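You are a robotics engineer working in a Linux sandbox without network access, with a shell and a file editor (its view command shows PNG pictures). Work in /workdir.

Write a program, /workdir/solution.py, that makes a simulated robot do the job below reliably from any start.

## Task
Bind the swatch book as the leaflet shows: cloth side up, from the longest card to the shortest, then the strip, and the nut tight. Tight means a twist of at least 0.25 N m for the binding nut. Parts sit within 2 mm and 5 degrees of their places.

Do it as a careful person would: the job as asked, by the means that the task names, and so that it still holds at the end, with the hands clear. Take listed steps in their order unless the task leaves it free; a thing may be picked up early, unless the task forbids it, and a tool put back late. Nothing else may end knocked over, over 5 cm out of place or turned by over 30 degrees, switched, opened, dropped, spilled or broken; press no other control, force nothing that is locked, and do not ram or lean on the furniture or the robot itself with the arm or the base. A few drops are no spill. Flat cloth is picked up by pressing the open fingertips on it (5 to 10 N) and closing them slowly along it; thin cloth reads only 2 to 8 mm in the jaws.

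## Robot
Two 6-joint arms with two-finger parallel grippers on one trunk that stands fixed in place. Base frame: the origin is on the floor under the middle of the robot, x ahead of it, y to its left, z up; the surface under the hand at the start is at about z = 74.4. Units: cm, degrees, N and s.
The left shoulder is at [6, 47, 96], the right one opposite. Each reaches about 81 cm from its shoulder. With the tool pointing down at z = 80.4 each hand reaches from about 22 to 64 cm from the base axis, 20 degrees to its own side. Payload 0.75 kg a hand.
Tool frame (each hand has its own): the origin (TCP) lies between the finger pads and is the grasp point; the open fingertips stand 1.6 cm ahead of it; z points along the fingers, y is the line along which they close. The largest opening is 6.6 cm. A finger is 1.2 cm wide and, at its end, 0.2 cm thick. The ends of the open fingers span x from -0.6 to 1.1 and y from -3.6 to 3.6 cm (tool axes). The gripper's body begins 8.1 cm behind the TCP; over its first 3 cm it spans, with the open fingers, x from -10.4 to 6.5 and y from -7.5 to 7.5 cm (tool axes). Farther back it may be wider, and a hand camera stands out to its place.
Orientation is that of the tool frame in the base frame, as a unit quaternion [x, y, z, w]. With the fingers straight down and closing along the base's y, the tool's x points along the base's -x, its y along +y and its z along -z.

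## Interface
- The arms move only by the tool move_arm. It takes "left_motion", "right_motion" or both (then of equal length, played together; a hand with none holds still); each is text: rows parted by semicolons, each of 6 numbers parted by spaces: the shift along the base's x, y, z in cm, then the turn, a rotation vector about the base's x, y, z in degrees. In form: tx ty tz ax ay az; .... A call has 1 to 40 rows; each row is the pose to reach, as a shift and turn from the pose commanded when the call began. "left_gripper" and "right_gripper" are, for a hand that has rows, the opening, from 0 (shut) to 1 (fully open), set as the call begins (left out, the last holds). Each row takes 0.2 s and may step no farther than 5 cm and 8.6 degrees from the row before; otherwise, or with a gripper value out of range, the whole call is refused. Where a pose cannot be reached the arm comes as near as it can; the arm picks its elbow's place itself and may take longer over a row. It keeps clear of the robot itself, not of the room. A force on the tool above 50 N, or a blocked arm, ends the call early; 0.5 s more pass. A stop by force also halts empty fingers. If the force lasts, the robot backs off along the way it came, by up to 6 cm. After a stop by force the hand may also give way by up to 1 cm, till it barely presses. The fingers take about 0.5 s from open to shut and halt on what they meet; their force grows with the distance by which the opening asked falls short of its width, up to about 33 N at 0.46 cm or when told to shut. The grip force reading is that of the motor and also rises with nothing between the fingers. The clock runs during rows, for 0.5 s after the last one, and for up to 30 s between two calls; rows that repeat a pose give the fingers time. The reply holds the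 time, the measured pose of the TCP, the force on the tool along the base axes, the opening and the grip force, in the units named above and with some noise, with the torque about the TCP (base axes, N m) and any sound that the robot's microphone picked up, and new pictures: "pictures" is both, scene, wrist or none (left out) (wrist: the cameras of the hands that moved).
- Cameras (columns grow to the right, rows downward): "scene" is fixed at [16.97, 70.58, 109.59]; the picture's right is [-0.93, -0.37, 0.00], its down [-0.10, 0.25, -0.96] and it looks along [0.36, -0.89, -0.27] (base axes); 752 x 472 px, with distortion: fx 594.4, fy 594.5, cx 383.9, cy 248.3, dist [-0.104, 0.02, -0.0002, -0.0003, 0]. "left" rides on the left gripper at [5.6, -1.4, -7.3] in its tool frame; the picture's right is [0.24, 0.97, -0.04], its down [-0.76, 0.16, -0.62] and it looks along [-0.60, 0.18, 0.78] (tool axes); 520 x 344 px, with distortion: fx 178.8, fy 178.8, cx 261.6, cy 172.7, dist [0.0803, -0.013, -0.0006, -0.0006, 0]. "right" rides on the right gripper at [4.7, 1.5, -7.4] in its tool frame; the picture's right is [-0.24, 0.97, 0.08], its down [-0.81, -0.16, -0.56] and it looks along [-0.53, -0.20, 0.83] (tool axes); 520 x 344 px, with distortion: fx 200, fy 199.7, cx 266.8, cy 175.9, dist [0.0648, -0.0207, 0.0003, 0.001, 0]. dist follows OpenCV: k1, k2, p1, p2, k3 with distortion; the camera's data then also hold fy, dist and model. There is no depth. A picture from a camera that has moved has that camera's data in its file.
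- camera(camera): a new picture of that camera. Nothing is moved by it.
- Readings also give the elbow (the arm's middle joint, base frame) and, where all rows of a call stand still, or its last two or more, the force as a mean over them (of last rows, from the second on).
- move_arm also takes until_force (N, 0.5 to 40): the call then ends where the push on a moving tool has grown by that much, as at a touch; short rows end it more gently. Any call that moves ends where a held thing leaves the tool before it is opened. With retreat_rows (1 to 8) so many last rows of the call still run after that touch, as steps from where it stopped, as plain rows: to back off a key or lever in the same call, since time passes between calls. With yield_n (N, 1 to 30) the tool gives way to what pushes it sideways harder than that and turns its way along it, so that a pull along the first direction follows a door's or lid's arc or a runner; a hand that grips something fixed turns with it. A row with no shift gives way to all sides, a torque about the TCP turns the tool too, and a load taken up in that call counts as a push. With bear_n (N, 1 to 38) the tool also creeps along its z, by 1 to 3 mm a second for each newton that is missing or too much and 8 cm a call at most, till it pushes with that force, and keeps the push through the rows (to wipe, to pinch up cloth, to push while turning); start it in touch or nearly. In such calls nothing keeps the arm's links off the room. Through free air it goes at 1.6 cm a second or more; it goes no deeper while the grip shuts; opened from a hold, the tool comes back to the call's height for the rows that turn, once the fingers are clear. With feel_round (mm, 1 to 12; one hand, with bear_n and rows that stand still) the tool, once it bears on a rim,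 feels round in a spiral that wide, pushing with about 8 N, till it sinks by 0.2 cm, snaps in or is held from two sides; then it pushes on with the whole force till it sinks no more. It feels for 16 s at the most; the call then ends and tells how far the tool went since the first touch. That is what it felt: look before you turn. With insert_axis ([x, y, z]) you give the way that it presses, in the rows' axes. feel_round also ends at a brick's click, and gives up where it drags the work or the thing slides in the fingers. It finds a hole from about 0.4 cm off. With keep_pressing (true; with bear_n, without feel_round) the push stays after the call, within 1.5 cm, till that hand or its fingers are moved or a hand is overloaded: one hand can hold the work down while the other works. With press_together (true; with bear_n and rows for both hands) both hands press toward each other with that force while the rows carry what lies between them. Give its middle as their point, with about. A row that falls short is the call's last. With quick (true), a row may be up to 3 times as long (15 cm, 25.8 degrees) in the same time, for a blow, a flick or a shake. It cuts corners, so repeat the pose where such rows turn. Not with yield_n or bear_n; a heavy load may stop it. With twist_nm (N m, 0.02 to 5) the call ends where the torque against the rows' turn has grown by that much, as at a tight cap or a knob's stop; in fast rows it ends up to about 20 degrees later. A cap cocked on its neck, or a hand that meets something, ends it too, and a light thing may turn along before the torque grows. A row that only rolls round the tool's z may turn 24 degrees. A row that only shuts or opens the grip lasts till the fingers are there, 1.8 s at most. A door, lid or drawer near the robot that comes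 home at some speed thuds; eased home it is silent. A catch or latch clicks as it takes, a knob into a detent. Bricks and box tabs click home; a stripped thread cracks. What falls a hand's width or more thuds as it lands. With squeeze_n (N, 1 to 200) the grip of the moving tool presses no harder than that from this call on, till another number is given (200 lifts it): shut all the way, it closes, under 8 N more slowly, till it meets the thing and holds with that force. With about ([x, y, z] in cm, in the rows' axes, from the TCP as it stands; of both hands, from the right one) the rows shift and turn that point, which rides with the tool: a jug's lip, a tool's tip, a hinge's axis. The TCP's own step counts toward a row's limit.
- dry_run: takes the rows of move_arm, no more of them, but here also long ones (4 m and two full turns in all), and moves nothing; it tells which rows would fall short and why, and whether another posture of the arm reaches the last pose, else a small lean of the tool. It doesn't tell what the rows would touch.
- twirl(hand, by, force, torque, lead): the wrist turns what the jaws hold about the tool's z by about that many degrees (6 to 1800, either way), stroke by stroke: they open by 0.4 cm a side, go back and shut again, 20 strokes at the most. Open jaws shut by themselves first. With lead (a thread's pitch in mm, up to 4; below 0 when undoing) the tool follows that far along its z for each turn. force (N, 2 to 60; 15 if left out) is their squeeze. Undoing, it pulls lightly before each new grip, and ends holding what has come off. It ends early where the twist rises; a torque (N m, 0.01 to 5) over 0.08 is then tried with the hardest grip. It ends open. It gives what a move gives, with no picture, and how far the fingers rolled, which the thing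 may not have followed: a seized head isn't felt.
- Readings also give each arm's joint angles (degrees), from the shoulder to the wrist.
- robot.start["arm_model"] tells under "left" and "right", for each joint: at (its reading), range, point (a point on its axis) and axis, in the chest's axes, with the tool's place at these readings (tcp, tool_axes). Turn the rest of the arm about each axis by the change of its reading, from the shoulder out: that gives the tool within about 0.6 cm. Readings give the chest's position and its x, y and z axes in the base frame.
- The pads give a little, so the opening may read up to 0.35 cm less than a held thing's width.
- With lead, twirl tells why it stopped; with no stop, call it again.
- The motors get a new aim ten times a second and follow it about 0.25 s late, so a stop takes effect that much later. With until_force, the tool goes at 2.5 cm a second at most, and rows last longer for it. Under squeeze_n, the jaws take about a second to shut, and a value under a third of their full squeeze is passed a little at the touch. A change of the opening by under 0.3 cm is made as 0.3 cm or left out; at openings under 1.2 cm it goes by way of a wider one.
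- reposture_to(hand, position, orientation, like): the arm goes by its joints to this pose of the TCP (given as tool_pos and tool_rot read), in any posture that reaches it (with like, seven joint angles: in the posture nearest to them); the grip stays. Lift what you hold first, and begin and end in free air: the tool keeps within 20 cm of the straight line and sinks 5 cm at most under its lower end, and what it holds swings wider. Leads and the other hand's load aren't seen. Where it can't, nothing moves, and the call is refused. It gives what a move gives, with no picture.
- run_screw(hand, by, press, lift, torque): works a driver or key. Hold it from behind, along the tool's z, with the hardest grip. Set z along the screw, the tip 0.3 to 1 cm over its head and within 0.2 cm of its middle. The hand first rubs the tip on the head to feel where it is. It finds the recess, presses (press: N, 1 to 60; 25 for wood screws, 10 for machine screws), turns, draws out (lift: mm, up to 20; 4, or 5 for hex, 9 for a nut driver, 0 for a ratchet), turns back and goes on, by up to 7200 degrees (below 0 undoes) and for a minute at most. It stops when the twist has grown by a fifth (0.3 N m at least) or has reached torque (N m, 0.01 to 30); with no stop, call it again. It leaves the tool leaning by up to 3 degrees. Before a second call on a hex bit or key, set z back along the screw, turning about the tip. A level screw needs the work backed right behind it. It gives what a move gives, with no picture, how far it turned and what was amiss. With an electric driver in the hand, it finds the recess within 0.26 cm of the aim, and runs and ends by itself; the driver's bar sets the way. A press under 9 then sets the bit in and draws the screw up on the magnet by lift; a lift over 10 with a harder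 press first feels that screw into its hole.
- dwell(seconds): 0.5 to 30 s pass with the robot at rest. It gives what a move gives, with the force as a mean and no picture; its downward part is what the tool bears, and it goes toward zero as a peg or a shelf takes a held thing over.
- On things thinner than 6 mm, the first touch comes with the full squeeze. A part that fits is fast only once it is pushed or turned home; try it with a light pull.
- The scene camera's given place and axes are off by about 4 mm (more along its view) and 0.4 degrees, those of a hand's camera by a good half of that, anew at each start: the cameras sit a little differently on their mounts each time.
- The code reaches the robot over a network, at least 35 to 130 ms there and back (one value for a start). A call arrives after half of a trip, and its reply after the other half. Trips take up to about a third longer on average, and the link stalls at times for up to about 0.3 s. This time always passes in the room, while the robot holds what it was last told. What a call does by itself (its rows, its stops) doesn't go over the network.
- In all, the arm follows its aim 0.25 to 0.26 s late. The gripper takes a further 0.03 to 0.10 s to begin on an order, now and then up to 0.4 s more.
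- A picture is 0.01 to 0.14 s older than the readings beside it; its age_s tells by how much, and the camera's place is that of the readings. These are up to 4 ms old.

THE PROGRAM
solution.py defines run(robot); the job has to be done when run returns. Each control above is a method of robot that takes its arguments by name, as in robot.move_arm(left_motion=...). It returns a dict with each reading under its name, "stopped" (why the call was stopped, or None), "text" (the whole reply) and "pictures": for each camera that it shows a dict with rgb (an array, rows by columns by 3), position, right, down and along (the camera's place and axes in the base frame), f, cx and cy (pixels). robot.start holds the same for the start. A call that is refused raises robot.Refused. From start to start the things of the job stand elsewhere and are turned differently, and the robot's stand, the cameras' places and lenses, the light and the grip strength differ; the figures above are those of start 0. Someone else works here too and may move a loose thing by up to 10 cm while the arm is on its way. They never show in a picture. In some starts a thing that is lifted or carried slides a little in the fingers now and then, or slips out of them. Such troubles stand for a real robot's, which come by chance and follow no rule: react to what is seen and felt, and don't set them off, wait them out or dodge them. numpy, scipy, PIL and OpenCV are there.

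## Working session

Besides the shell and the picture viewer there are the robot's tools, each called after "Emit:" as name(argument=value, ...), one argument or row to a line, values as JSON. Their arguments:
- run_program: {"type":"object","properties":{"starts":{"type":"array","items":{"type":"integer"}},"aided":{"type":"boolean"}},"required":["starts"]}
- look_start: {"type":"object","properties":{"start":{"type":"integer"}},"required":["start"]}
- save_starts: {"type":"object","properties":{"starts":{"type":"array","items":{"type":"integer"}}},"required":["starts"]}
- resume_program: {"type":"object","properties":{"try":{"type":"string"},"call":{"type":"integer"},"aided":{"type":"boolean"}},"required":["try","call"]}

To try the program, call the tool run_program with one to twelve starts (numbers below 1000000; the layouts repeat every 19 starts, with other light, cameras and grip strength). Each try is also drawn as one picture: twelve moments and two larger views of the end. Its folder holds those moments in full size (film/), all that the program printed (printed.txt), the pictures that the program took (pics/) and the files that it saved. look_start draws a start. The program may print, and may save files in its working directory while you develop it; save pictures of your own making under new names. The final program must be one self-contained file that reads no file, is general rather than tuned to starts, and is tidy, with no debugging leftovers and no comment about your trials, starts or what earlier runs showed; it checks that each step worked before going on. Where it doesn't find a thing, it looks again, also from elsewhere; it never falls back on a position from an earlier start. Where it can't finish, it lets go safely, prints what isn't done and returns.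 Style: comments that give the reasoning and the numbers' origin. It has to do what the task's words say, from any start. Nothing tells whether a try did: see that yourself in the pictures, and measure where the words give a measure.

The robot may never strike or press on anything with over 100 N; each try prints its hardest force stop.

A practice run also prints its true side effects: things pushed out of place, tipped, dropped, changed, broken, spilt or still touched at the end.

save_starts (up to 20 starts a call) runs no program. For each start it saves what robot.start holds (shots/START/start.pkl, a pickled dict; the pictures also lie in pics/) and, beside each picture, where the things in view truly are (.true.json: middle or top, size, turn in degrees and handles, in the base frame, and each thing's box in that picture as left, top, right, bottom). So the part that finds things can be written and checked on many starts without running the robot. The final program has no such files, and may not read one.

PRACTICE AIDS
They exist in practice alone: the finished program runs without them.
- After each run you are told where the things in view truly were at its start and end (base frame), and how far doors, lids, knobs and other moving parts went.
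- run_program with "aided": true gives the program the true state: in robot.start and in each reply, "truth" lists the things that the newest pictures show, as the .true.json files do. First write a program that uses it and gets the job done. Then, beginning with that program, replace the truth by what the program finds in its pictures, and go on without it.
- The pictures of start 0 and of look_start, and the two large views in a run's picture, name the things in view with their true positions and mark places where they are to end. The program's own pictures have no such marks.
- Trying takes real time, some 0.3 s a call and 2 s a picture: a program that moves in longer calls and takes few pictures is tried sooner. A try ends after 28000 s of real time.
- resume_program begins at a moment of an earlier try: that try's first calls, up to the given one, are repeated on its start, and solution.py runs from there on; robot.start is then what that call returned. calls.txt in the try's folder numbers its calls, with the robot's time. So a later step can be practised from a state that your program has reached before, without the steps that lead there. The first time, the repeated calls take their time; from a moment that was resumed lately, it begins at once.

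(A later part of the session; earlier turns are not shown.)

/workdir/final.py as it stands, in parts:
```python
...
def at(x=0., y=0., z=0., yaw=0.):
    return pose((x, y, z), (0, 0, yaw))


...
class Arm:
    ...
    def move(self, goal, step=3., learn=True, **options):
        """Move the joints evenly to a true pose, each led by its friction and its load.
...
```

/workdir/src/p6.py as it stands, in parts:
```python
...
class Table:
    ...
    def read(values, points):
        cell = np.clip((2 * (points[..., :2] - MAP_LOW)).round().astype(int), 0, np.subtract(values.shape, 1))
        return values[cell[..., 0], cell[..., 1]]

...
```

View /workdir/v/a.png

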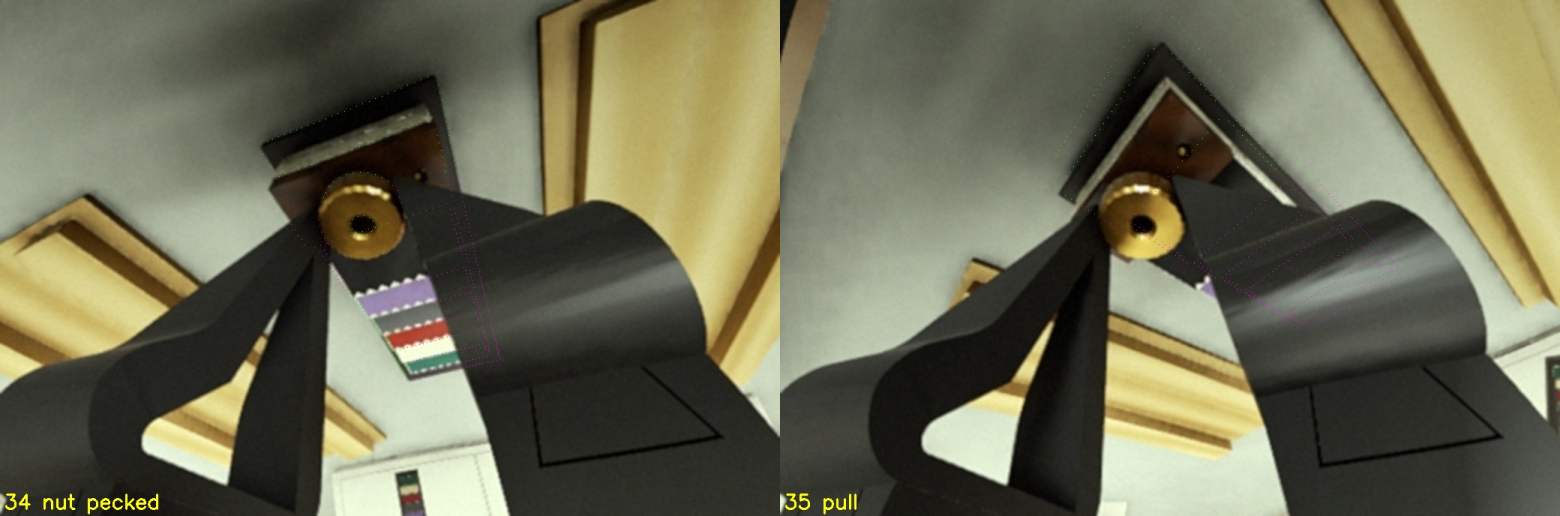

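```bash
cd /workdir && wc -l src/*.py && grep -n "def " src/p6.py src/p7.py
```

```text
   141 src/p1.py
   181 src/p2.py
   137 src/p3.py
   252 src/p4.py
   304 src/p5.py
   299 src/p6.py
   670 src/p7.py
  1984 total
src/p6.py:12:def distances(mask):
src/p6.py:20:    def __init__(self, views, back, loose):
src/p6.py:26:    def update(self, views, back, loose):
src/p6.py:27:        def measure(view, points):
src/p6.py:51:    def read(values, points):
src/p6.py:55:    def clearance(self, part, places, others):
src/p6.py:62:    def places(self, part, others):
src/p6.py:75:    def crowding(self, tools, others):
src/p6.py:86:def grasp(part, back=0., lean=0., turn=0., skew=0.):
src/p6.py:105:def span(part, G):
src/p6.py:113:def fingertips(tool, opening):
src/p6.py:118:def tightness(room):
src/p6.py:123:def jostle(part, tips, others):
src/p6.py:135:    def __init__(self, part, others, arms, table, skews=(0,)):
src/p6.py:161:    def effort(self, places, others):
src/p6.py:169:    def best(self, ending, others):
src/p6.py:185:def righting(nut, others, arms, table):
src/p6.py:214:def way_out(card, others, arms, table):
src/p6.py:244:def seats(part, back):
src/p6.py:250:def holds(back, places, helper, turner, table):
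src/p6.py:269:def upright_strain(arm, places):
src/p6.py:273:def screwing_cost(back, places, turner, helper, table):
src/p6.py:279:def ending_costs(routes, back):
src/p6.py:285:def work_place(back, loose, arms, table):
src/p7.py:18:    def __init__(self, robot):
src/p7.py:31:    def parked(arm):
src/p7.py:34:    def rise(self, arm, height=8):
src/p7.py:40:    def travel(self, arm, goal, height=8, **options):
src/p7.py:48:    def park(self, arm):
src/p7.py:53:    def use(self, arm):
src/p7.py:58:    def other(self, arm):
src/p7.py:63:    def survey(self, shift=0.):
src/p7.py:75:    def set_up(self):
src/p7.py:98:    def others(self, part):
src/p7.py:101:    def track(self, part, view):
src/p7.py:116:    def in_hand(self, part):
src/p7.py:133:    def look_round(self, point):
src/p7.py:145:    def perches(self, part):
src/p7.py:153:    def locate(self, views):
src/p7.py:176:    def search(self, part):
src/p7.py:189:    def floor(self, part, points):
src/p7.py:198:    def pick(self, part, G):
src/p7.py:224:    def lift(self, part):
src/p7.py:229:    def let_go(self, part):
src/p7.py:234:    def lay(self, part, T):
src/p7.py:247:    def over_post(self, part, seat, z, x=0.):
src/p7.py:251:    def above(self, part, seat):
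src/p7.py:255:    def sight(self, part):
src/p7.py:259:    def thread(self, part, seat):
src/p7.py:289:    def nut_holds(self, nut):
src/p7.py:311:    def lower(self, part, seat):
src/p7.py:331:    def on_post(self, part):
src/p7.py:334:    def seated(self, part):
src/p7.py:345:    def inspect(self, part):
src/p7.py:368:    def get_clear(self, part):
src/p7.py:386:    def put_down(self, part):
src/p7.py:395:    def take(self, part, place=None):
src/p7.py:414:    def shift_book(self, place):
src/p7.py:421:    def tip_over(self, nut):
src/p7.py:432:    def slide_out(self, card):
src/p7.py:463:    def add(self, part):
src/p7.py:492:    def persist(self, part, step):
src/p7.py:512:    def hold_book(self, helper):
src/p7.py:531:    def stroke_starts(self, arm, nut):
src/p7.py:547:    def round_nut(self, arm, nut, roll):
src/p7.py:552:    def grip_nut(self, arm, nut, roll):
src/p7.py:574:    def spin(self, arm, nut):
src/p7.py:586:    def wrench(self, arm):
src/p7.py:598:    def run_down(self, arm, nut):
src/p7.py:621:    def tighten(self, back):
src/p7.py:637:    def run(self):
src/p7.py:651:    def withdraw(self):
src/p7.py:662:def run(robot):
```

```bash
cd /workdir && sed -n 1,345p src/p7.py
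```

```text
# ---------------------------------------------------------------------------------------------------------------------
# The job

# Poses (x, y, z, turn, lean) from which the left hand sees its half of the reach; the right hand's are mirrored. The
# last three are lower and turned, which tells the errors of the wrist's joints apart.
SURVEY = ((26, 36, 96, 0, 0), (40, 38, 96, 0, 0), (49, 26, 96, 0, 12), (46, 10, 95, -15, 15), (36, 0, 94, 0, 0),
          (24, 10, 94, 0, 0), (38, 14, 88, 60, 15), (36, 18, 88, -80, -15), (40, 20, 89, -160, 0))
SQUEEZE = 20  # enough to carry the longest card level by its head
# Twists of the nut: clear of the torque's noise of 0.04; what the task asks for; and that with half as much to spare.
SNUG, TIGHT, FIRM = .12, .25, .38
LONG, SHORT = 120 * DEG, 30 * DEG  # strokes for a loose nut and for a snug one
HOLD_FORCE = 14  # FIRM needs 2.6 N of friction at the tail: a push of 9 N with poor pads, and 5 N lost in the joints


class Job:
    def __init__(self, robot):
        self.robot = robot
        self.arms = [Arm(robot, name) for name in ('right', 'left')]
        self.arm = self.arms[0]  # the one at work
        self.back, self.table = None, None
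        self.loose = {}  # the parts not yet on the book, by name
        self.undone = ORDER + ['tightening']
        # Of the nut: whether its last stroke met a twist, the torques while it ran freely, and the twists after that.
        self.snug, self.frictions, self.twists = False, [], []

    # Moving about

    @staticmethod
    def parked(arm):
        return at(24, 34 * arm.side, 96) @ DOWN

    def rise(self, arm, height=8):
        """Bring the fingertips to a height over the table. At 8 cm a sagging card still clears the post."""
        gap = self.table.z + height + TIP - arm.tool[2, 3] if self.table else 0
        if gap > 1:
            arm.move(at(z=gap) @ arm.tool, step=1.5)

    def travel(self, arm, goal, height=8, **options):
        """Go over everything on the table to a pose."""
        self.rise(arm, height)
        gap = max(self.table.z + height + TIP - goal[2, 3], 0)
        arm.swing(at(z=gap) @ goal, **options)
        if gap:
            arm.move(goal)

    def park(self, arm):
        if norm((arm.tool - self.parked(arm))[:3, 3]) > 3:
            self.rise(arm)
            arm.swing(self.parked(arm))

    def use(self, arm):
        """One arm works at a time; the other waits aside."""
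        self.park(self.other(arm))
        self.arm = arm

    def other(self, arm):
        return self.arms[arm is self.arms[0]]

    # Looking

    def survey(self, shift=0.):
        """Pictures of the whole table. A shift gives other points of view."""
        views = []
        for arm in self.arms:
            self.use(arm)
            self.rise(arm)
            for x, y, z, yaw, lean in SURVEY:
                arm.move(at(x + shift, (y - shift) * arm.side, z, yaw * arm.side * DEG) @ pitch(-lean * DEG) @ DOWN,
                         opening=OPENING)
                views.append(arm.look())
        return views

    def set_up(self):
        """Calibrate the arms on the scene itself, then find the parts and the room on the table."""
        views = [View(arm, self.robot.start['pictures'][arm.name]) for arm in self.arms]
        for arm in self.arms:
            arm.reposture(self.parked(arm))
        views += self.survey()
        for arm in self.arms:
            find_fingers(arm, [v for v in views if v.arm is arm])
        # Most features are on the cards and their rests, so that is the median height.
        z = np.median(calibrate(self.arms, views, match_views(views, TABLE_GUESS + REST))[:, 2])
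        for arm in self.arms:
            balance_colours(arm, [v for v in views if v.arm is arm], z - REST - THICK['card'])
        for shift in (0, 3, -3):
            views += self.survey(shift) if shift else []
            self.back = find_back(views, z - REST)
            found = find_parts(views, z, self.back.scale) if self.back else {}
            if len(found) == len(ORDER):
                self.loose = {name: found[name] for name in ORDER}
                self.table = Table(views, self.back, self.others(self.back))
                learn_colours(self.others(None), views)
                return
        raise Hopeless('not all parts were found')

    def others(self, part):
        return [other for other in [self.back, *self.loose.values()] if other is not part]

    def track(self, part, view):
        """Bring a lying part's pose up to date, unless it is hidden. One picture tells little about its height."""
        if part is self.back:
            part.T = at(z=self.table.z + part.thick - part.T[2, 3]) @ part.T
        if view.sees(apply(part.T, part.edges(apply(inv(part.T), view.eye))[:, :3])).mean() < .12:
            print('  hidden', part.name)  #DBG
            return
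        T, share = refit(part, part.T, [view], LYING)
        print('  track', part.name, six(inv(part.T) @ T)[[0, 1, 2, 5]], '%.2f' % share)  #DBG
        # What is found far from a loose part's place may be its neighbour, if their rest was moved.
        if share < FOUND or part is not self.back and norm((T - part.T)[:3, 3]) > 1.2:
            snap(part.name + ' lost', view, [part])  #DBG
            raise Lost(part)
        part.T = squared(T)

    def in_hand(self, part):
        """Measure how the part sits in the fingers. Returns the view, with what the part hides ruled out."""
        view = self.arm.look()
        # Between the pads it can slide along x and z and swing about y.
        spread, pads = [.3, .1, .2, .02, .1, .03], view.tool @ at(PAD, 0, 1)
        if part.kind == 'nut':
            # It is too small to show its tilt or its distance, so it is taken to slide the way that its weight pulls.
            spread, pads = [.03, .1, .2, .002, .002, 1e-4], level(pads)
        T, share = refit(part, view.tool @ part.held, [view], spread, pads)
        print('  hand', six(inv(view.tool @ part.held) @ T), '%.2f' % share, self.arm.width)  #DBG
        if share < FOUND:
            snap(part.name + ' not in hand', view, [part])  #DBG
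            raise Failed('the %s is not seen in the hand' % part.name)
        part.T, part.held = T, inv(view.tool) @ T
        view.hide(part.corners(), 4)
        return view

    def look_round(self, point):
        """Pictures of a place from four sides, as near to that as the better placed arm gets."""
        arm = min(self.arms, key=lambda a: norm(a.shoulder - point) - 6 * (a is self.arm))
        self.use(arm)
        outward = point - arm.shoulder
        centre = at(*point[:2], self.table.z + 14, np.arctan2(outward[1], outward[0]) + 40 * DEG * arm.side)
        views = []
        for x, y in ((-7, -6), (-7, 6), (0, 5), (0, -5)):
            self.travel(arm, centre @ at(x, y) @ pitch(-12 * DEG) @ DOWN, 12, opening=OPENING)  # over the platform
            views.append(arm.look())
        return views

    def perches(self, part):
        """Poses of a part that has fallen onto the post: seated, or caught by the side pins with its tail down."""
        back = self.back
        gap = (POST_HEIGHT - CATCH if part.kind == 'nut' else PIN_HEIGHT) * back.scale - back.stack
        tilt = np.arctan(gap / part.tail) * (part.kind == 'card')
        seat = back.T @ at(z=back.stack + part.thick)
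        return [seat] + [seat @ at(z=gap, yaw=yaw * DEG) @ pitch(tilt) for yaw in range(-60, 61, 10)]

    def locate(self, views):
        """Bring all poses up to date. Returns the parts that these views don't show."""
        missing, seen = self.others(None), None
        for anywhere in (False, True):
            for part in missing[:]:
                taken = [other.T for other in self.loose.values() if other not in missing]
                if not anywhere:
                    guesses = [part.T] + (faces(part, part.T) if part.kind == 'nut' else [])
                    T = best_match(part, guesses, views, taken, .65)
                elif part is self.back:
                    T = find_book(part, views, self.table.z + part.thick)
                else:
                    seen = seen or all_sightings(views, self.table.z + REST, part.scale)
                    guesses = [part.T] + self.perches(part) + sighted_poses(part, seen, views, taken)
                    guesses += rolled_poses(part, views, self.table.z) if part.kind == 'nut' else []
                    T = best_match(part, guesses, views, taken, .5)
                if anywhere: print('search', part.name, T is not None and six(T), '%.2f' % getattr(part, 'share', 0))  #DBG
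                if T is not None:
                    part.T = T
                    missing.remove(part)
                    if anywhere: snap(part.name + ' found', nearest_views(views, T[:3, 3])[0], [part])  #DBG
        return missing

    def search(self, part):
        """After a mishap, find a part and all else anew: a rest may have been moved with all that lies on it."""
        views = self.look_round(part.T[:3, 3])
        for shift in (0, 3, -3):
            views += self.survey(shift)
            missing = self.locate(views)
            if part not in missing and self.back not in missing:
                self.table.update(views, self.back, self.others(self.back))
                return
        raise Hopeless('the %s is nowhere to be seen' % missing[0].name)

    # Handling

    def floor(self, part, points):
        """The height of what lies under a part at these points."""
        bottom = part.corners()[:, 2].min()
        tops = [bottom if bottom < self.table.z + .8 else self.table.z]  # a rest's board is 0.5 cm thick
        under = [(other, other.T) for other in self.others(part)]
        under += [(layer, self.back.T @ at(z=layer.height)) for layer in self.back.layers]
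        return max(tops + [T[2, 3] for other, T in under
                           if other.gap(points, T).min() < .5 and T[2, 3] < part.T[2, 3] - .2])

    def pick(self, part, G):
        """Come down on a part in steps, measuring it anew at each, and shut the fingers on it."""
        arm, (width, opening) = self.arm, span(part, G)
        self.travel(arm, at(z=6) @ part.T @ G, opening=opening)
        for height in (3, 1.9 if part is self.back else 1.4):
            self.track(part, arm.look())
            arm.move(at(z=height) @ part.T @ G)
        self.track(part, arm.look())
        snap(part.name + ' hover', View(arm, arm.reply['pictures'][arm.name]), [part])  #DBG
        # Where a card lies flat on something, the fingertips stop just over that and then press on it lightly.
        goal = part.T @ G
        tips = fingertips(goal, width)
        lack = max(self.floor(part, tips) - tips[:, 2].min() - .15, 0) * (part.kind == 'card')
        goal = at(z=lack) @ goal
        arm.settle(at(z=.35) @ goal, (.2, .1, .2), 3)
        arm.move(goal, step=1, learn=False)
        print('  err', six(inv(goal) @ arm.tool)[:3], arm.reply[arm.name + '_force'], 'lack %.2f' % lack)  #DBG
        if arm.tool[2, 3] > goal[2, 3] + .45:  # more than the arm ever trails in free air
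            part.snags.append(fingertips(goal, opening))
            raise Failed('the fingers did not get down beside the ' + part.name)
        arm.grip(0, 6, squeeze_n=SQUEEZE)
        if not width - .4 < arm.width < width + .3:  # the pads give by up to 0.35 cm
            part.snags.append(fingertips(goal, opening)[:1])
            raise Failed('the fingers missed the ' + part.name)
        part.held = inv(arm.tool) @ part.T

    def lift(self, part):
        self.arm.move(at(z=5) @ self.arm.tool, step=1.5)
        self.in_hand(part)
        snap(part.name + ' lifted', View(self.arm, self.arm.reply['pictures'][self.arm.name]), [part])  #DBG

    def let_go(self, part):
        self.arm.grip(self.arm.width + .9)
        part.held = None
        self.arm.move(at(z=5) @ self.arm.tool, step=1.5)

    def lay(self, part, T):
        """Put a held part down on the table. Unseen in the hand, it is taken to sit as it last did."""
        arm = self.arm
        self.travel(arm, at(z=5) @ T @ inv(part.held), 12 if part is self.back else 8)  # the back's tail hangs low
        with suppress(Failed):
            self.in_hand(part)
        goal = T @ inv(part.held)
        goal = at(z=max(self.table.z - fingertips(goal, arm.width)[:, 2].min(), 0)) @ goal
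        arm.move(at(z=1.5) @ goal)
        arm.move(at(z=.05) @ goal, step=.5, learn=False)
        part.T = at(*(arm.tool @ part.held - T)[:2, 3]) @ T
        self.let_go(part)

    def over_post(self, part, seat, z, x=0.):
        """The tool's pose that has the held part's underside z over the tip of the post."""
        return self.back.T @ at(x, 0, z) @ seat @ inv(part.held)

    def above(self, part, seat):
        """How far the held part's underside is over the tip of the post."""
        return (inv(self.back.T @ seat) @ self.arm.tool @ part.held)[2, 3]

    def sight(self, part):
        """Measure the held part and the book in one picture, so that the camera's errors cancel."""
        self.track(self.back, self.in_hand(part))

    def thread(self, part, seat):
        """Peck at the post till the middle hole takes it. The soft arm bears a miss with under 10 N.

        Force readings are too coarse to feel a miss, but the height tells it. Before each peck the part is held 2 cm
        short of the post, where it doesn't hide the book's head.
        """
        arm = self.arm
        self.travel(arm, self.over_post(part, seat, 2.5, -4))
        self.sight(part)
        x, shifts = 0, cycle((0, .17, -.17))
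        for _ in range(8):
            arm.move(self.over_post(part, seat, .9, -2))
            self.sight(part)
            arm.move(self.over_post(part, seat, .7, x))
            arm.settle(self.over_post(part, seat, .3, x), (.07, .07, .2), 4)
            for depth in (-.5, -.9):
                arm.move(self.over_post(part, seat, depth, x), step=.25, learn=False)
                print('  peck', (inv(self.back.T @ seat) @ arm.tool @ part.held)[:3, 3], arm.reply[arm.name + '_force'])  #DBG
                if not -.5 < self.above(part, seat) < -.1:  # plainly on, or plainly not
                    break
            self.sight(part)
            snap(part.name + ' pecked', View(arm, arm.reply['pictures'][arm.name]), [part, self.back]); compare(self, part)  #DBG
            if self.nut_holds(part) if part.kind == 'nut' else self.on_post(part) and self.above(part, seat) < -.45:
                return
            # A miss that looks like a hit is the camera's error. It looks along the book, so try before and beyond.
            if norm(apply(inv(self.back.T), part.T[:3, 3])[:2] - (x, 0)) < .14:
                x = next(shifts)
            arm.move(at(z=.9 - self.above(part, seat)) @ arm.tool, learn=False)
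        raise Failed('the %s did not go onto the post' % part.name)

    def nut_holds(self, nut):
        """Start the thread with a short turn and lift: a nut that has caught takes the book along.

        A move along the line of sight hardly shows in the picture, so the hand also steps aside.
        """
        self.arm.roll(SHORT)
        arm, back, low = self.arm, self.back, self.arm.tool
        for x in (0, -1.2):
            arm.move(at(z=1.2) @ low @ at(x), step=.3, learn=False)
        view = arm.look()
        view.hide(nut.corners(view.tool @ nut.held), 4)
        poses = back.T, at(*(arm.tool - low)[:3, 3]) @ back.T
        fits = [refit(back, T, [view], [.2, .2, .1, .004, .03, .04]) for T in poses]
        seen = view.project(max(fits, key=lambda f: f[1])[0][:3, 3])
        stayed, carried = (norm(view.project(T[:3, 3]) - seen) for T in poses)
        print('  pull stayed %.1f carried %.1f' % (stayed, carried), np.array([f[1] for f in fits])); snap('pull', view, [back])  #DBG
        if stayed < carried:
            return False
        for z in (1, 0):
            arm.move(at(z=z) @ low, step=.3, learn=False)
        return True

    def lower(self, part, seat):
        """Slide a part down the post and over the side pins, till the fingertips nearly meet the stack."""
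        arm = self.arm
        overhang = max(part.thick, -fingertips(inv(part.held), arm.width)[:, 2].min())
        end = self.back.stack + overhang + .2 - seat[2, 3]
        start = self.above(part, seat)
        for z in np.linspace(start, end, int(max(start - end, 0) / .9) + 2)[1:]:
            for _ in range(4):
                arm.move(self.over_post(part, seat, z), step=.4, learn=False)
                print('  down %.2f %.2f' % (z, self.above(part, seat) - z))  #DBG
                depth = self.above(part, seat)
                if depth < min(z + .4, -.7):
                    break
                # It has come down on the side pins: ease off and line it up again.
                arm.move(self.over_post(part, seat, min(depth + .3, -.5)), learn=False)
                self.sight(part)
            if depth > -.7:  # the pins begin at -1.2, so it is not on the post but only on its tip
                self.rise(arm)
                raise Failed('the %s does not slide down the post' % part.name)

    def on_post(self, part):
        return part is not self.back and norm((part.T - self.back.T)[:2, 3]) < .6

    def seated(self, part):
        """Whether a part is on the post and lies square on the layer under it. The nut is still to be run down."""
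        off = inv(self.back.T @ at(z=self.back.stack + part.thick)) @ part.T
        turn, tilt = yaw_of(off), tilt_of(off)
        if part.kind == 'strip':
            # It fits either way round, and being narrow its tilt is measured only to some degrees.
            turn, tilt = wrap(2 * turn) / 2, tilt / 2
        print('  seat', six(off))  #DBG
        # The height may be off by the task's 2 mm and 2 mm of measuring.
        return self.on_post(part) and (part.kind == 'nut' or off[2, 3] < .4 and max(tilt, abs(turn)) < 5 * DEG)

    def inspect(self, part):
```

```bash
cd /workdir && sed -n 345,670p src/p7.py
```

```text
    def inspect(self, part):
        """Measure the book and a part just put on it. Two pictures 5 cm apart give the heights."""
        arm, back = self.arm, self.back
        if part.kind == 'nut':
            self.travel(arm, at(z=5) @ self.round_nut(arm, part, 0) @ at(-3), opening=OPENING)
        views = [arm.look()]
        arm.move(at(-2, 4.5 * arm.side, 1) @ arm.tool)
        views.append(arm.look())
        tilt = .01 if part.kind == 'nut' else .1
        T, share = refit(part, part.T, views, [.3, .3, .3, tilt, tilt, tilt])
        print('  inspect %.2f' % share)  #DBG
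        if share < FOUND or not is_itself(part, T, views):
            raise Lost(part)
        part.T = T
        for view in views:
            view.hide(part.corners(), 3)
        T, share = refit(back, back.T, views, [.3, .3, .1, .004, .004, .05])
        snap(part.name + ' seat', views[0], [part, back])  #DBG
        if share < FOUND:
            raise Lost(back)
        back.T = level(T)
        compare(self, part)  #DBG

    def get_clear(self, part):
        """Free the hand: what it holds is left on the post if it is over the tip, and else put on the table."""
        arm, back = self.arm, self.back
        arm.grip(None)
        if part.held is not None:
            part.T = arm.tool @ part.held
            threaded = self.on_post(part) and self.above(part, seats(part, back)[0]) < -.2
            if threaded or arm.width < .15:
                part.held = None
        if part.held is None:
            arm.grip(max(arm.width + .9, 2))
        self.rise(arm, 10)
        # A stop leaves the aims uncertain.
        for each in self.arms:
            each.reposture(each.reading)
        if part.held is not None:
            self.put_down(part)

    def put_down(self, part):
        """Lay a held part on a near and roomy place."""
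        others = self.others(part)
        places = self.table.places(part, others)
        tools = places @ inv(part.held)
        costs = (self.arm.strain(tools) + self.table.crowding(tools, others)
                 + tightness(self.table.clearance(part, places, others)) + norm(places[:, :3, 3] - part.T[:3, 3]) / 30)
        self.lay(part, places[costs.argmin()])

    def take(self, part, place=None):
        """Plan a part's way to the post or to a place, and pick it up for the first leg of that way.

        Returns where on the table that leg ends, if it does, and else the number of the seat to make for.
        """
        others = self.others(part)
        for skews in ((0,), (0, SKEW, -SKEW)):  # the wider choice is slow to plan, and only for what lies far out
            routes = Routes(part, others, self.arms, self.table, skews)
            ending = ending_costs(routes, self.back) if place is None else routes.effort(place[None], [])
            cost, arm, G, via, goal = routes.best(ending, others)
            if cost < 3 * REGRASP:
                break
        print(part.name, 'leg %.1f' % cost, arm.name, six(G @ FLIP), via is not None and six(via), 'call', len(self.robot.log))  #DBG
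        if cost > UNREACHABLE:
            raise Failed('the %s is out of reach' % part.name)
        self.use(arm)
        self.pick(part, G)
        return via, goal

    def shift_book(self, place):
        """One leg of the back's way to its work place. Tells whether it is there."""
        via, _ = self.take(self.back, place)
        self.lift(self.back)
        self.lay(self.back, place if via is None else via)
        return via is None

    def tip_over(self, nut):
        """Turn a fallen nut toward upright and see how it lies then. The hand leans only on the spot."""
        nut.T = max(faces(nut, nut.T), key=lambda T: T[:3, 2] @ nut.T[:3, 2])
        arm, G, over, T = righting(nut, self.others(nut), self.arms, self.table)
        self.use(arm)
        self.pick(nut, G)
        self.lift(nut)
        self.travel(arm, at(z=8) @ over)
        self.lay(nut, T)
        self.search(nut)

    def slide_out(self, card):
        """Push a card to where the fingers have room, as away from a rest's rails, and see how it lies then.

        The fingertips must keep 1.5 mm over the ground: lower they stick or drag the rest along, and higher they miss
        the card. So they feel for the ground, and first run the way in the air to learn the arm's error at each step.
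        """
        arm, start, way = way_out(card, self.others(card), self.arms, self.table)
        card.snags.append(fingertips(start, 0))
        self.use(arm)
        self.travel(arm, at(z=4) @ start, opening=0)
        self.track(card, arm.look())
        arm.move(at(z=-.3) @ start, step=.5, learn=False)
        ground = max((arm.tool - start)[2, 3], -.05)
        print('  ground %.2f' % (arm.tool - start)[2, 3], arm.reply[arm.name + '_force'])  #DBG
        if ground > .6:  # half a rail's height
            raise Failed('the fingers did not get down behind the ' + card.name)
        path = [at(*share * way) @ start for share in np.linspace(0, 1, int(norm(way) / 1.5) + 2)]
        misses = np.zeros((len(path), 3))
        for height in (3, ground + .15):
            arm.move(at(z=4) @ start, learn=False)
            for T, miss in zip(at(z=height) @ path, misses):
                arm.move(at(z=-miss[2]) @ T, step=.7, learn=False)
                miss[:] = (arm.tool - T)[:3, 3]
                if height < 1: print('  slide %.2f,%.2f' % (miss[2], norm(miss)), arm.reply[arm.name + '_force'])  #DBG
                if norm(miss) > 1:
                    raise Failed('the %s does not slide' % card.name)
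        snap('slid', arm.look())  #DBG
        card.T = at(*way) @ card.T
        self.search(card)
        tell(self.robot, 'swatch', 'card rest')  #DBG

    def add(self, part):
        """One leg of a part's way onto the book. Tells whether it is seated."""
        if part.kind == 'nut' and fallen(part.T):
            self.tip_over(part)
            return False
        if self.on_post(part) and self.seated(part):
            return True
        if part.kind == 'card' and len(part.snags) % 3 == 2 and not self.on_post(part):  # after two failed grasps
            self.slide_out(part)
            return False
        via, goal = self.take(part)
        if self.on_post(part):  # it hangs there askew and needs only to be lowered
            seat = min(seats(part, self.back), key=lambda T: norm(rotvec(inv(self.back.T @ T) @ part.T)))
        else:
            self.lift(part)
            if via is not None:
                self.lay(part, via)
                return False
            seat = seats(part, self.back)[goal]
            self.thread(part, seat)
        if part.kind == 'nut':
            part.T = self.arm.tool @ part.held
        else:
            self.lower(part, seat)
            part.T = self.back.T @ at(0, 0, self.back.stack + part.thick, yaw_of(seat))
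        self.let_go(part)
        self.inspect(part)
        return self.seated(part)

    def persist(self, part, step):
        """Repeat a step till it tells that it is through. After a mishap, find again whatever may have moved."""
        mishap = False
        for _ in range(12):
            try:
                if mishap:
                    self.get_clear(part)
                    self.search(part)
                    mishap = False
                if step(part):
                    return
            except (Failed, self.robot.Refused) as error:
                print('Trying again:', error)
                tell(self.robot, 'swatch', 'binding'); print('call', len(self.robot.log))  #DBG
                mishap = True
        self.get_clear(part)
        raise Hopeless('the %s could not be dealt with' % part.name)

    # The nut

    def hold_book(self, helper):
        """Press the shut fingertips on the book's tail so that it can't turn with the nut."""
        options, costs = holds(self.back, self.back.T[None], helper, self.other(helper), self.table)
        H = options[costs.argmin()]
        print('hold %.1f' % costs.min(), six(H @ FLIP))  #DBG
        self.use(helper)
        self.travel(helper, at(z=4) @ self.back.T @ H, opening=0)
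        self.track(self.back, helper.look())
        helper.settle(at(z=1) @ self.back.T @ H, (.2, .2, .2))
        for z in np.arange(-.4, -2, -.3):
            goal = at(z=z) @ self.back.T @ H
            helper.move(goal, step=.3, learn=False)
            print('  press', z, helper.tool[:3, 3] - goal[:3, 3], helper.reply[helper.name + '_force'])  #DBG
            if helper.reply[helper.name + '_force'][2] > HOLD_FORCE:
                break
        # The table would be 0.7 cm lower.
        if not -.25 < (helper.tool - self.back.T @ H)[2, 3] < .8:
            raise Failed('the holding hand did not meet the book')

    def stroke_starts(self, arm, nut):
        """The rolls at which long and short strokes begin. Both keep the motor block away from the holding hand."""
        step = 15 * DEG
        rolls, long, short = np.arange(-11, 12) * step, round(LONG / step), round(SHORT / step)
        q = arm.joints_for(self.back.T @ at(z=nut.height) @ grasp(nut))
        tools = np.array([arm.true_pose(np.r_[q[:5], roll]) for roll in rolls])
        apart = norm(apply(tools, HAND)[:, :, None] - apply(self.other(arm).tool, HAND)).min((1, 2))
        merit = apart - self.table.crowding(tools, [])
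        i = np.argmax([merit[i:i + long + 1].min() for i in range(len(rolls) - long)])
        # A tight nut rolls out between pads that slip, unless that way lies along the book, where it is held.
        across = np.abs(tools[:, :3, 1] @ self.back.T[:3, 0])
        j = np.argmax([min(*merit[min(i, j):max(i + long, j + short) + 1], 6) - 5 * across[j + short // 2]
                       for j in range(len(rolls) - short)])
        print('  rolls', rolls[[i, j]] / DEG, merit.round(), '%.2f' % across[j + 1])  #DBG
        return rolls[i], rolls[j]

    def round_nut(self, arm, nut, roll):
        """The tool's pose with the fingers round the nut and the wrist at this roll."""
        T = self.back.T @ at(z=nut.height)
        return T @ grasp(nut, turn=arm.joints_for(T @ grasp(nut))[5] - roll)

    def grip_nut(self, arm, nut, roll):
        """Roll the open hand back, see that the book is still held, and take the nut with the hardest grip."""
        helper = self.other(arm)
        arm.roll(roll - arm.q[5])
        view = arm.look()
        view.hide(np.r_[apply(helper.tool, HAND), fingertips(helper.tool, 0)], 3)
        self.track(self.back, view)
        print('  holder', apply(inv(self.back.T) @ helper.tool, [PAD, 0, TIP]))  #DBG
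        if abs(apply(inv(self.back.T) @ helper.tool, [PAD, 0, TIP])[1]) > HALF * self.back.scale - .2:
            raise Failed('the book slides from under the holding hand')
        # Strokes about one fixed axis centre a loose nut by themselves; a hand that followed it would walk the book
        # away. A snug nut is taken anew each time, with the middle of the pads.
        goal = self.round_nut(arm, nut, roll) @ at(-PAD / 2 * self.snug)
        nut.T = self.back.T @ at(z=nut.height); print('  off', apply(inv(goal), arm.tool[:3, 3]), six(self.back.T)[[0, 1, 5]]); (self.snug or not self.frictions) and snap('stroke', view, [self.back])  #DBG
        if np.any(np.abs(apply(inv(goal), arm.tool[:3, 3])) > (.15 if self.snug else .45, .45, .25)):
            arm.settle(goal, (.12, .12, .12), 4)
            arm.relax()
            print('  settled', apply(inv(goal), arm.tool[:3, 3])); compare(self, nut)  #DBG
        arm.grip(0, 2, squeeze_n=200)
        if abs(arm.width - span(nut, FLIP)[0]) > .45:
            raise Failed('the fingers missed the nut')

    def spin(self, arm, nut):
        """A long stroke. Near the strip it goes by quarters. Returns the twist beyond the wrist's own friction."""
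        steps = 1 if nut.height > self.back.stack + .4 else 4
        for _ in range(steps):
            self.frictions.append(arm.roll(LONG / steps))
            nut.height = max(nut.height - PITCH * LONG / steps / (2 * np.pi), self.back.stack)
            twist = self.frictions[-1] - np.median(self.frictions)
            if twist > SNUG:
                break
        print('  spin', np.array(self.frictions[-steps:]) - np.median(self.frictions), '%.2f' % np.median(self.frictions), arm.width)  #DBG
        return twist

    def wrench(self, arm):
        """A short stroke. Slipping pads catch and let go by turns, so its twist is that of its two best readings."""
        twists = [0]
        for _ in range(6):
            twists.append(arm.roll(SHORT / 6) - np.median(self.frictions))
            twist = np.mean(sorted(twists)[-2:])
            if twist >= FIRM:
                break
        print('  twists', np.array(twists[1:]), arm.width, nut_angle(self.robot))  #DBG
        self.twists.append(twist)
        return twist

    def run_down(self, arm, nut):
        """Turn the nut clockwise, stroke by stroke, till it is tight."""
        (long, short), opening = self.stroke_starts(arm, nut), span(nut, FLIP)[1]
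        arm.roll(long - arm.q[5])
        self.travel(arm, at(z=2.5) @ self.round_nut(arm, nut, long), opening=opening)
        # The thread has room for about 7 turns. The limits allow for several times the strokes that those take.
        while len(self.frictions) < 100 and len(self.twists) < 16:
            self.grip_nut(arm, nut, short if self.snug else long)
            self.snug = (self.wrench(arm) if self.snug else self.spin(arm, nut)) > SNUG
            arm.grip(opening, 1 + self.snug)
            if sum(twist >= FIRM for twist in self.twists) >= 2:
                return
            if sum(twist >= SNUG for twist in self.twists) >= 6:
                break
        # The pads slip before the nut is firm. Brisk strokes get a little more out of its flats.
        for _ in range(4):
            self.grip_nut(arm, nut, short)
            arm.roll(SHORT)
            print('  twists brisk', arm.width, nut_angle(self.robot))  #DBG
            arm.grip(opening, 2)
        if sum(twist >= TIGHT for twist in self.twists) < 2:
            raise Hopeless('the nut does not get tight')

    def tighten(self, back):
        """Screw the nut down while the other hand holds the book. Tells whether it is seen to sit on the strip."""
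        nut = back.layers[-1]
        arm = min(self.arms, key=lambda a: screwing_cost(back, back.T[None], a, self.other(a), self.table)[0])
        try:
            self.hold_book(self.other(arm))
            self.run_down(arm, nut)
        finally:
            arm.grip(span(nut, FLIP)[1])
            self.park(arm)
            self.use(arm)
        nut.T = back.T @ at(z=nut.height)
        self.inspect(nut)
        print('  nut over strip %.2f' % (nut.T[2, 3] - back.T[2, 3] - back.stack))  #DBG
        return self.on_post(nut) and nut.T[2, 3] < back.T[2, 3] + back.stack + .4

    def run(self):
        self.set_up()
        back = self.back
        place = work_place(back, self.others(back), self.arms, self.table)
        if not np.allclose(place, back.T):
            self.persist(back, lambda _: self.shift_book(place))
        for name in ORDER:
            part = self.loose[name]
            part.height = part.thick + ((POST_HEIGHT - CATCH) * back.scale if name == 'nut' else back.stack)
            self.persist(part, self.add)
            back.layers.append(self.loose.pop(name))
            self.undone.remove(name)
        self.persist(back, self.tighten)

    def withdraw(self):
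        """Put down whatever is still held and take both hands away."""
        for part in self.others(None):
            if part.held is not None:
                with suppress(Failed, self.robot.Refused):
                    self.get_clear(part)
        for arm in (self.arm, self.other(self.arm)):
            with suppress(Failed, self.robot.Refused):
                self.park(arm)


def run(robot):
    job = Job(robot)
    try:
        job.run()
        print('The swatch book is bound.')
    except Exception as error:  # whatever it was, the hands must still let go safely
        if not isinstance(error, (Hopeless, Failed, robot.Refused)): import traceback; print(traceback.format_exc())  #DBG
        print('Stopped: %s. Not done: %s.' % (error, ', '.join(job.undone)))
    job.withdraw()
```

```bash
cd /workdir && python - <<'E'
p='src/p7.py'
s=open(p).read()
s=s.replace("        for x in (0, -1.2):\n            arm.move(at(z=1.2) @ low @ at(x)","        for x in (0, -2):\n            arm.move(at(z=1.2) @ low @ at(x)")
open(p,'w').write(s)
E
grep -h "twists" runs/060_start108/log.txt | head -40; cat runs/057_start108/printed.txt; ls runs | tail -8
```

```text
 twists [0.15 0.17 0.24 0.3 0.35 0.27] 2.16 angle before 115
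 twists [ 0.33 0.33 0.28 0.12 0.11 -0. ] 2.19 angle before 142
 twists [0.12 0.28 0.28 0.3 0.13 0.06] 2.19 angle before 151
 twists [0.02 0.2 0.32 0.32 0.2 0.12] 2.21 angle before 153
 twists [-0. 0.19 0.25 0.29 0.26 0.15] 2.21 angle before 156
 twists [0.06 0.08 0.22 0.27 0.26 0.19] 2.21 angle before 157
 twists brisk 2.21 angle before 158
 twists brisk 2.19 angle before 165
 twists brisk 2.19 angle before 167
 twists brisk 2.19 angle before 167
Stopped: the nut does not get tight. Not done: tightening.
057_start107
057_start108
057_start109
057_start110
059_start105
060_start108
060_start109
061_start108
```

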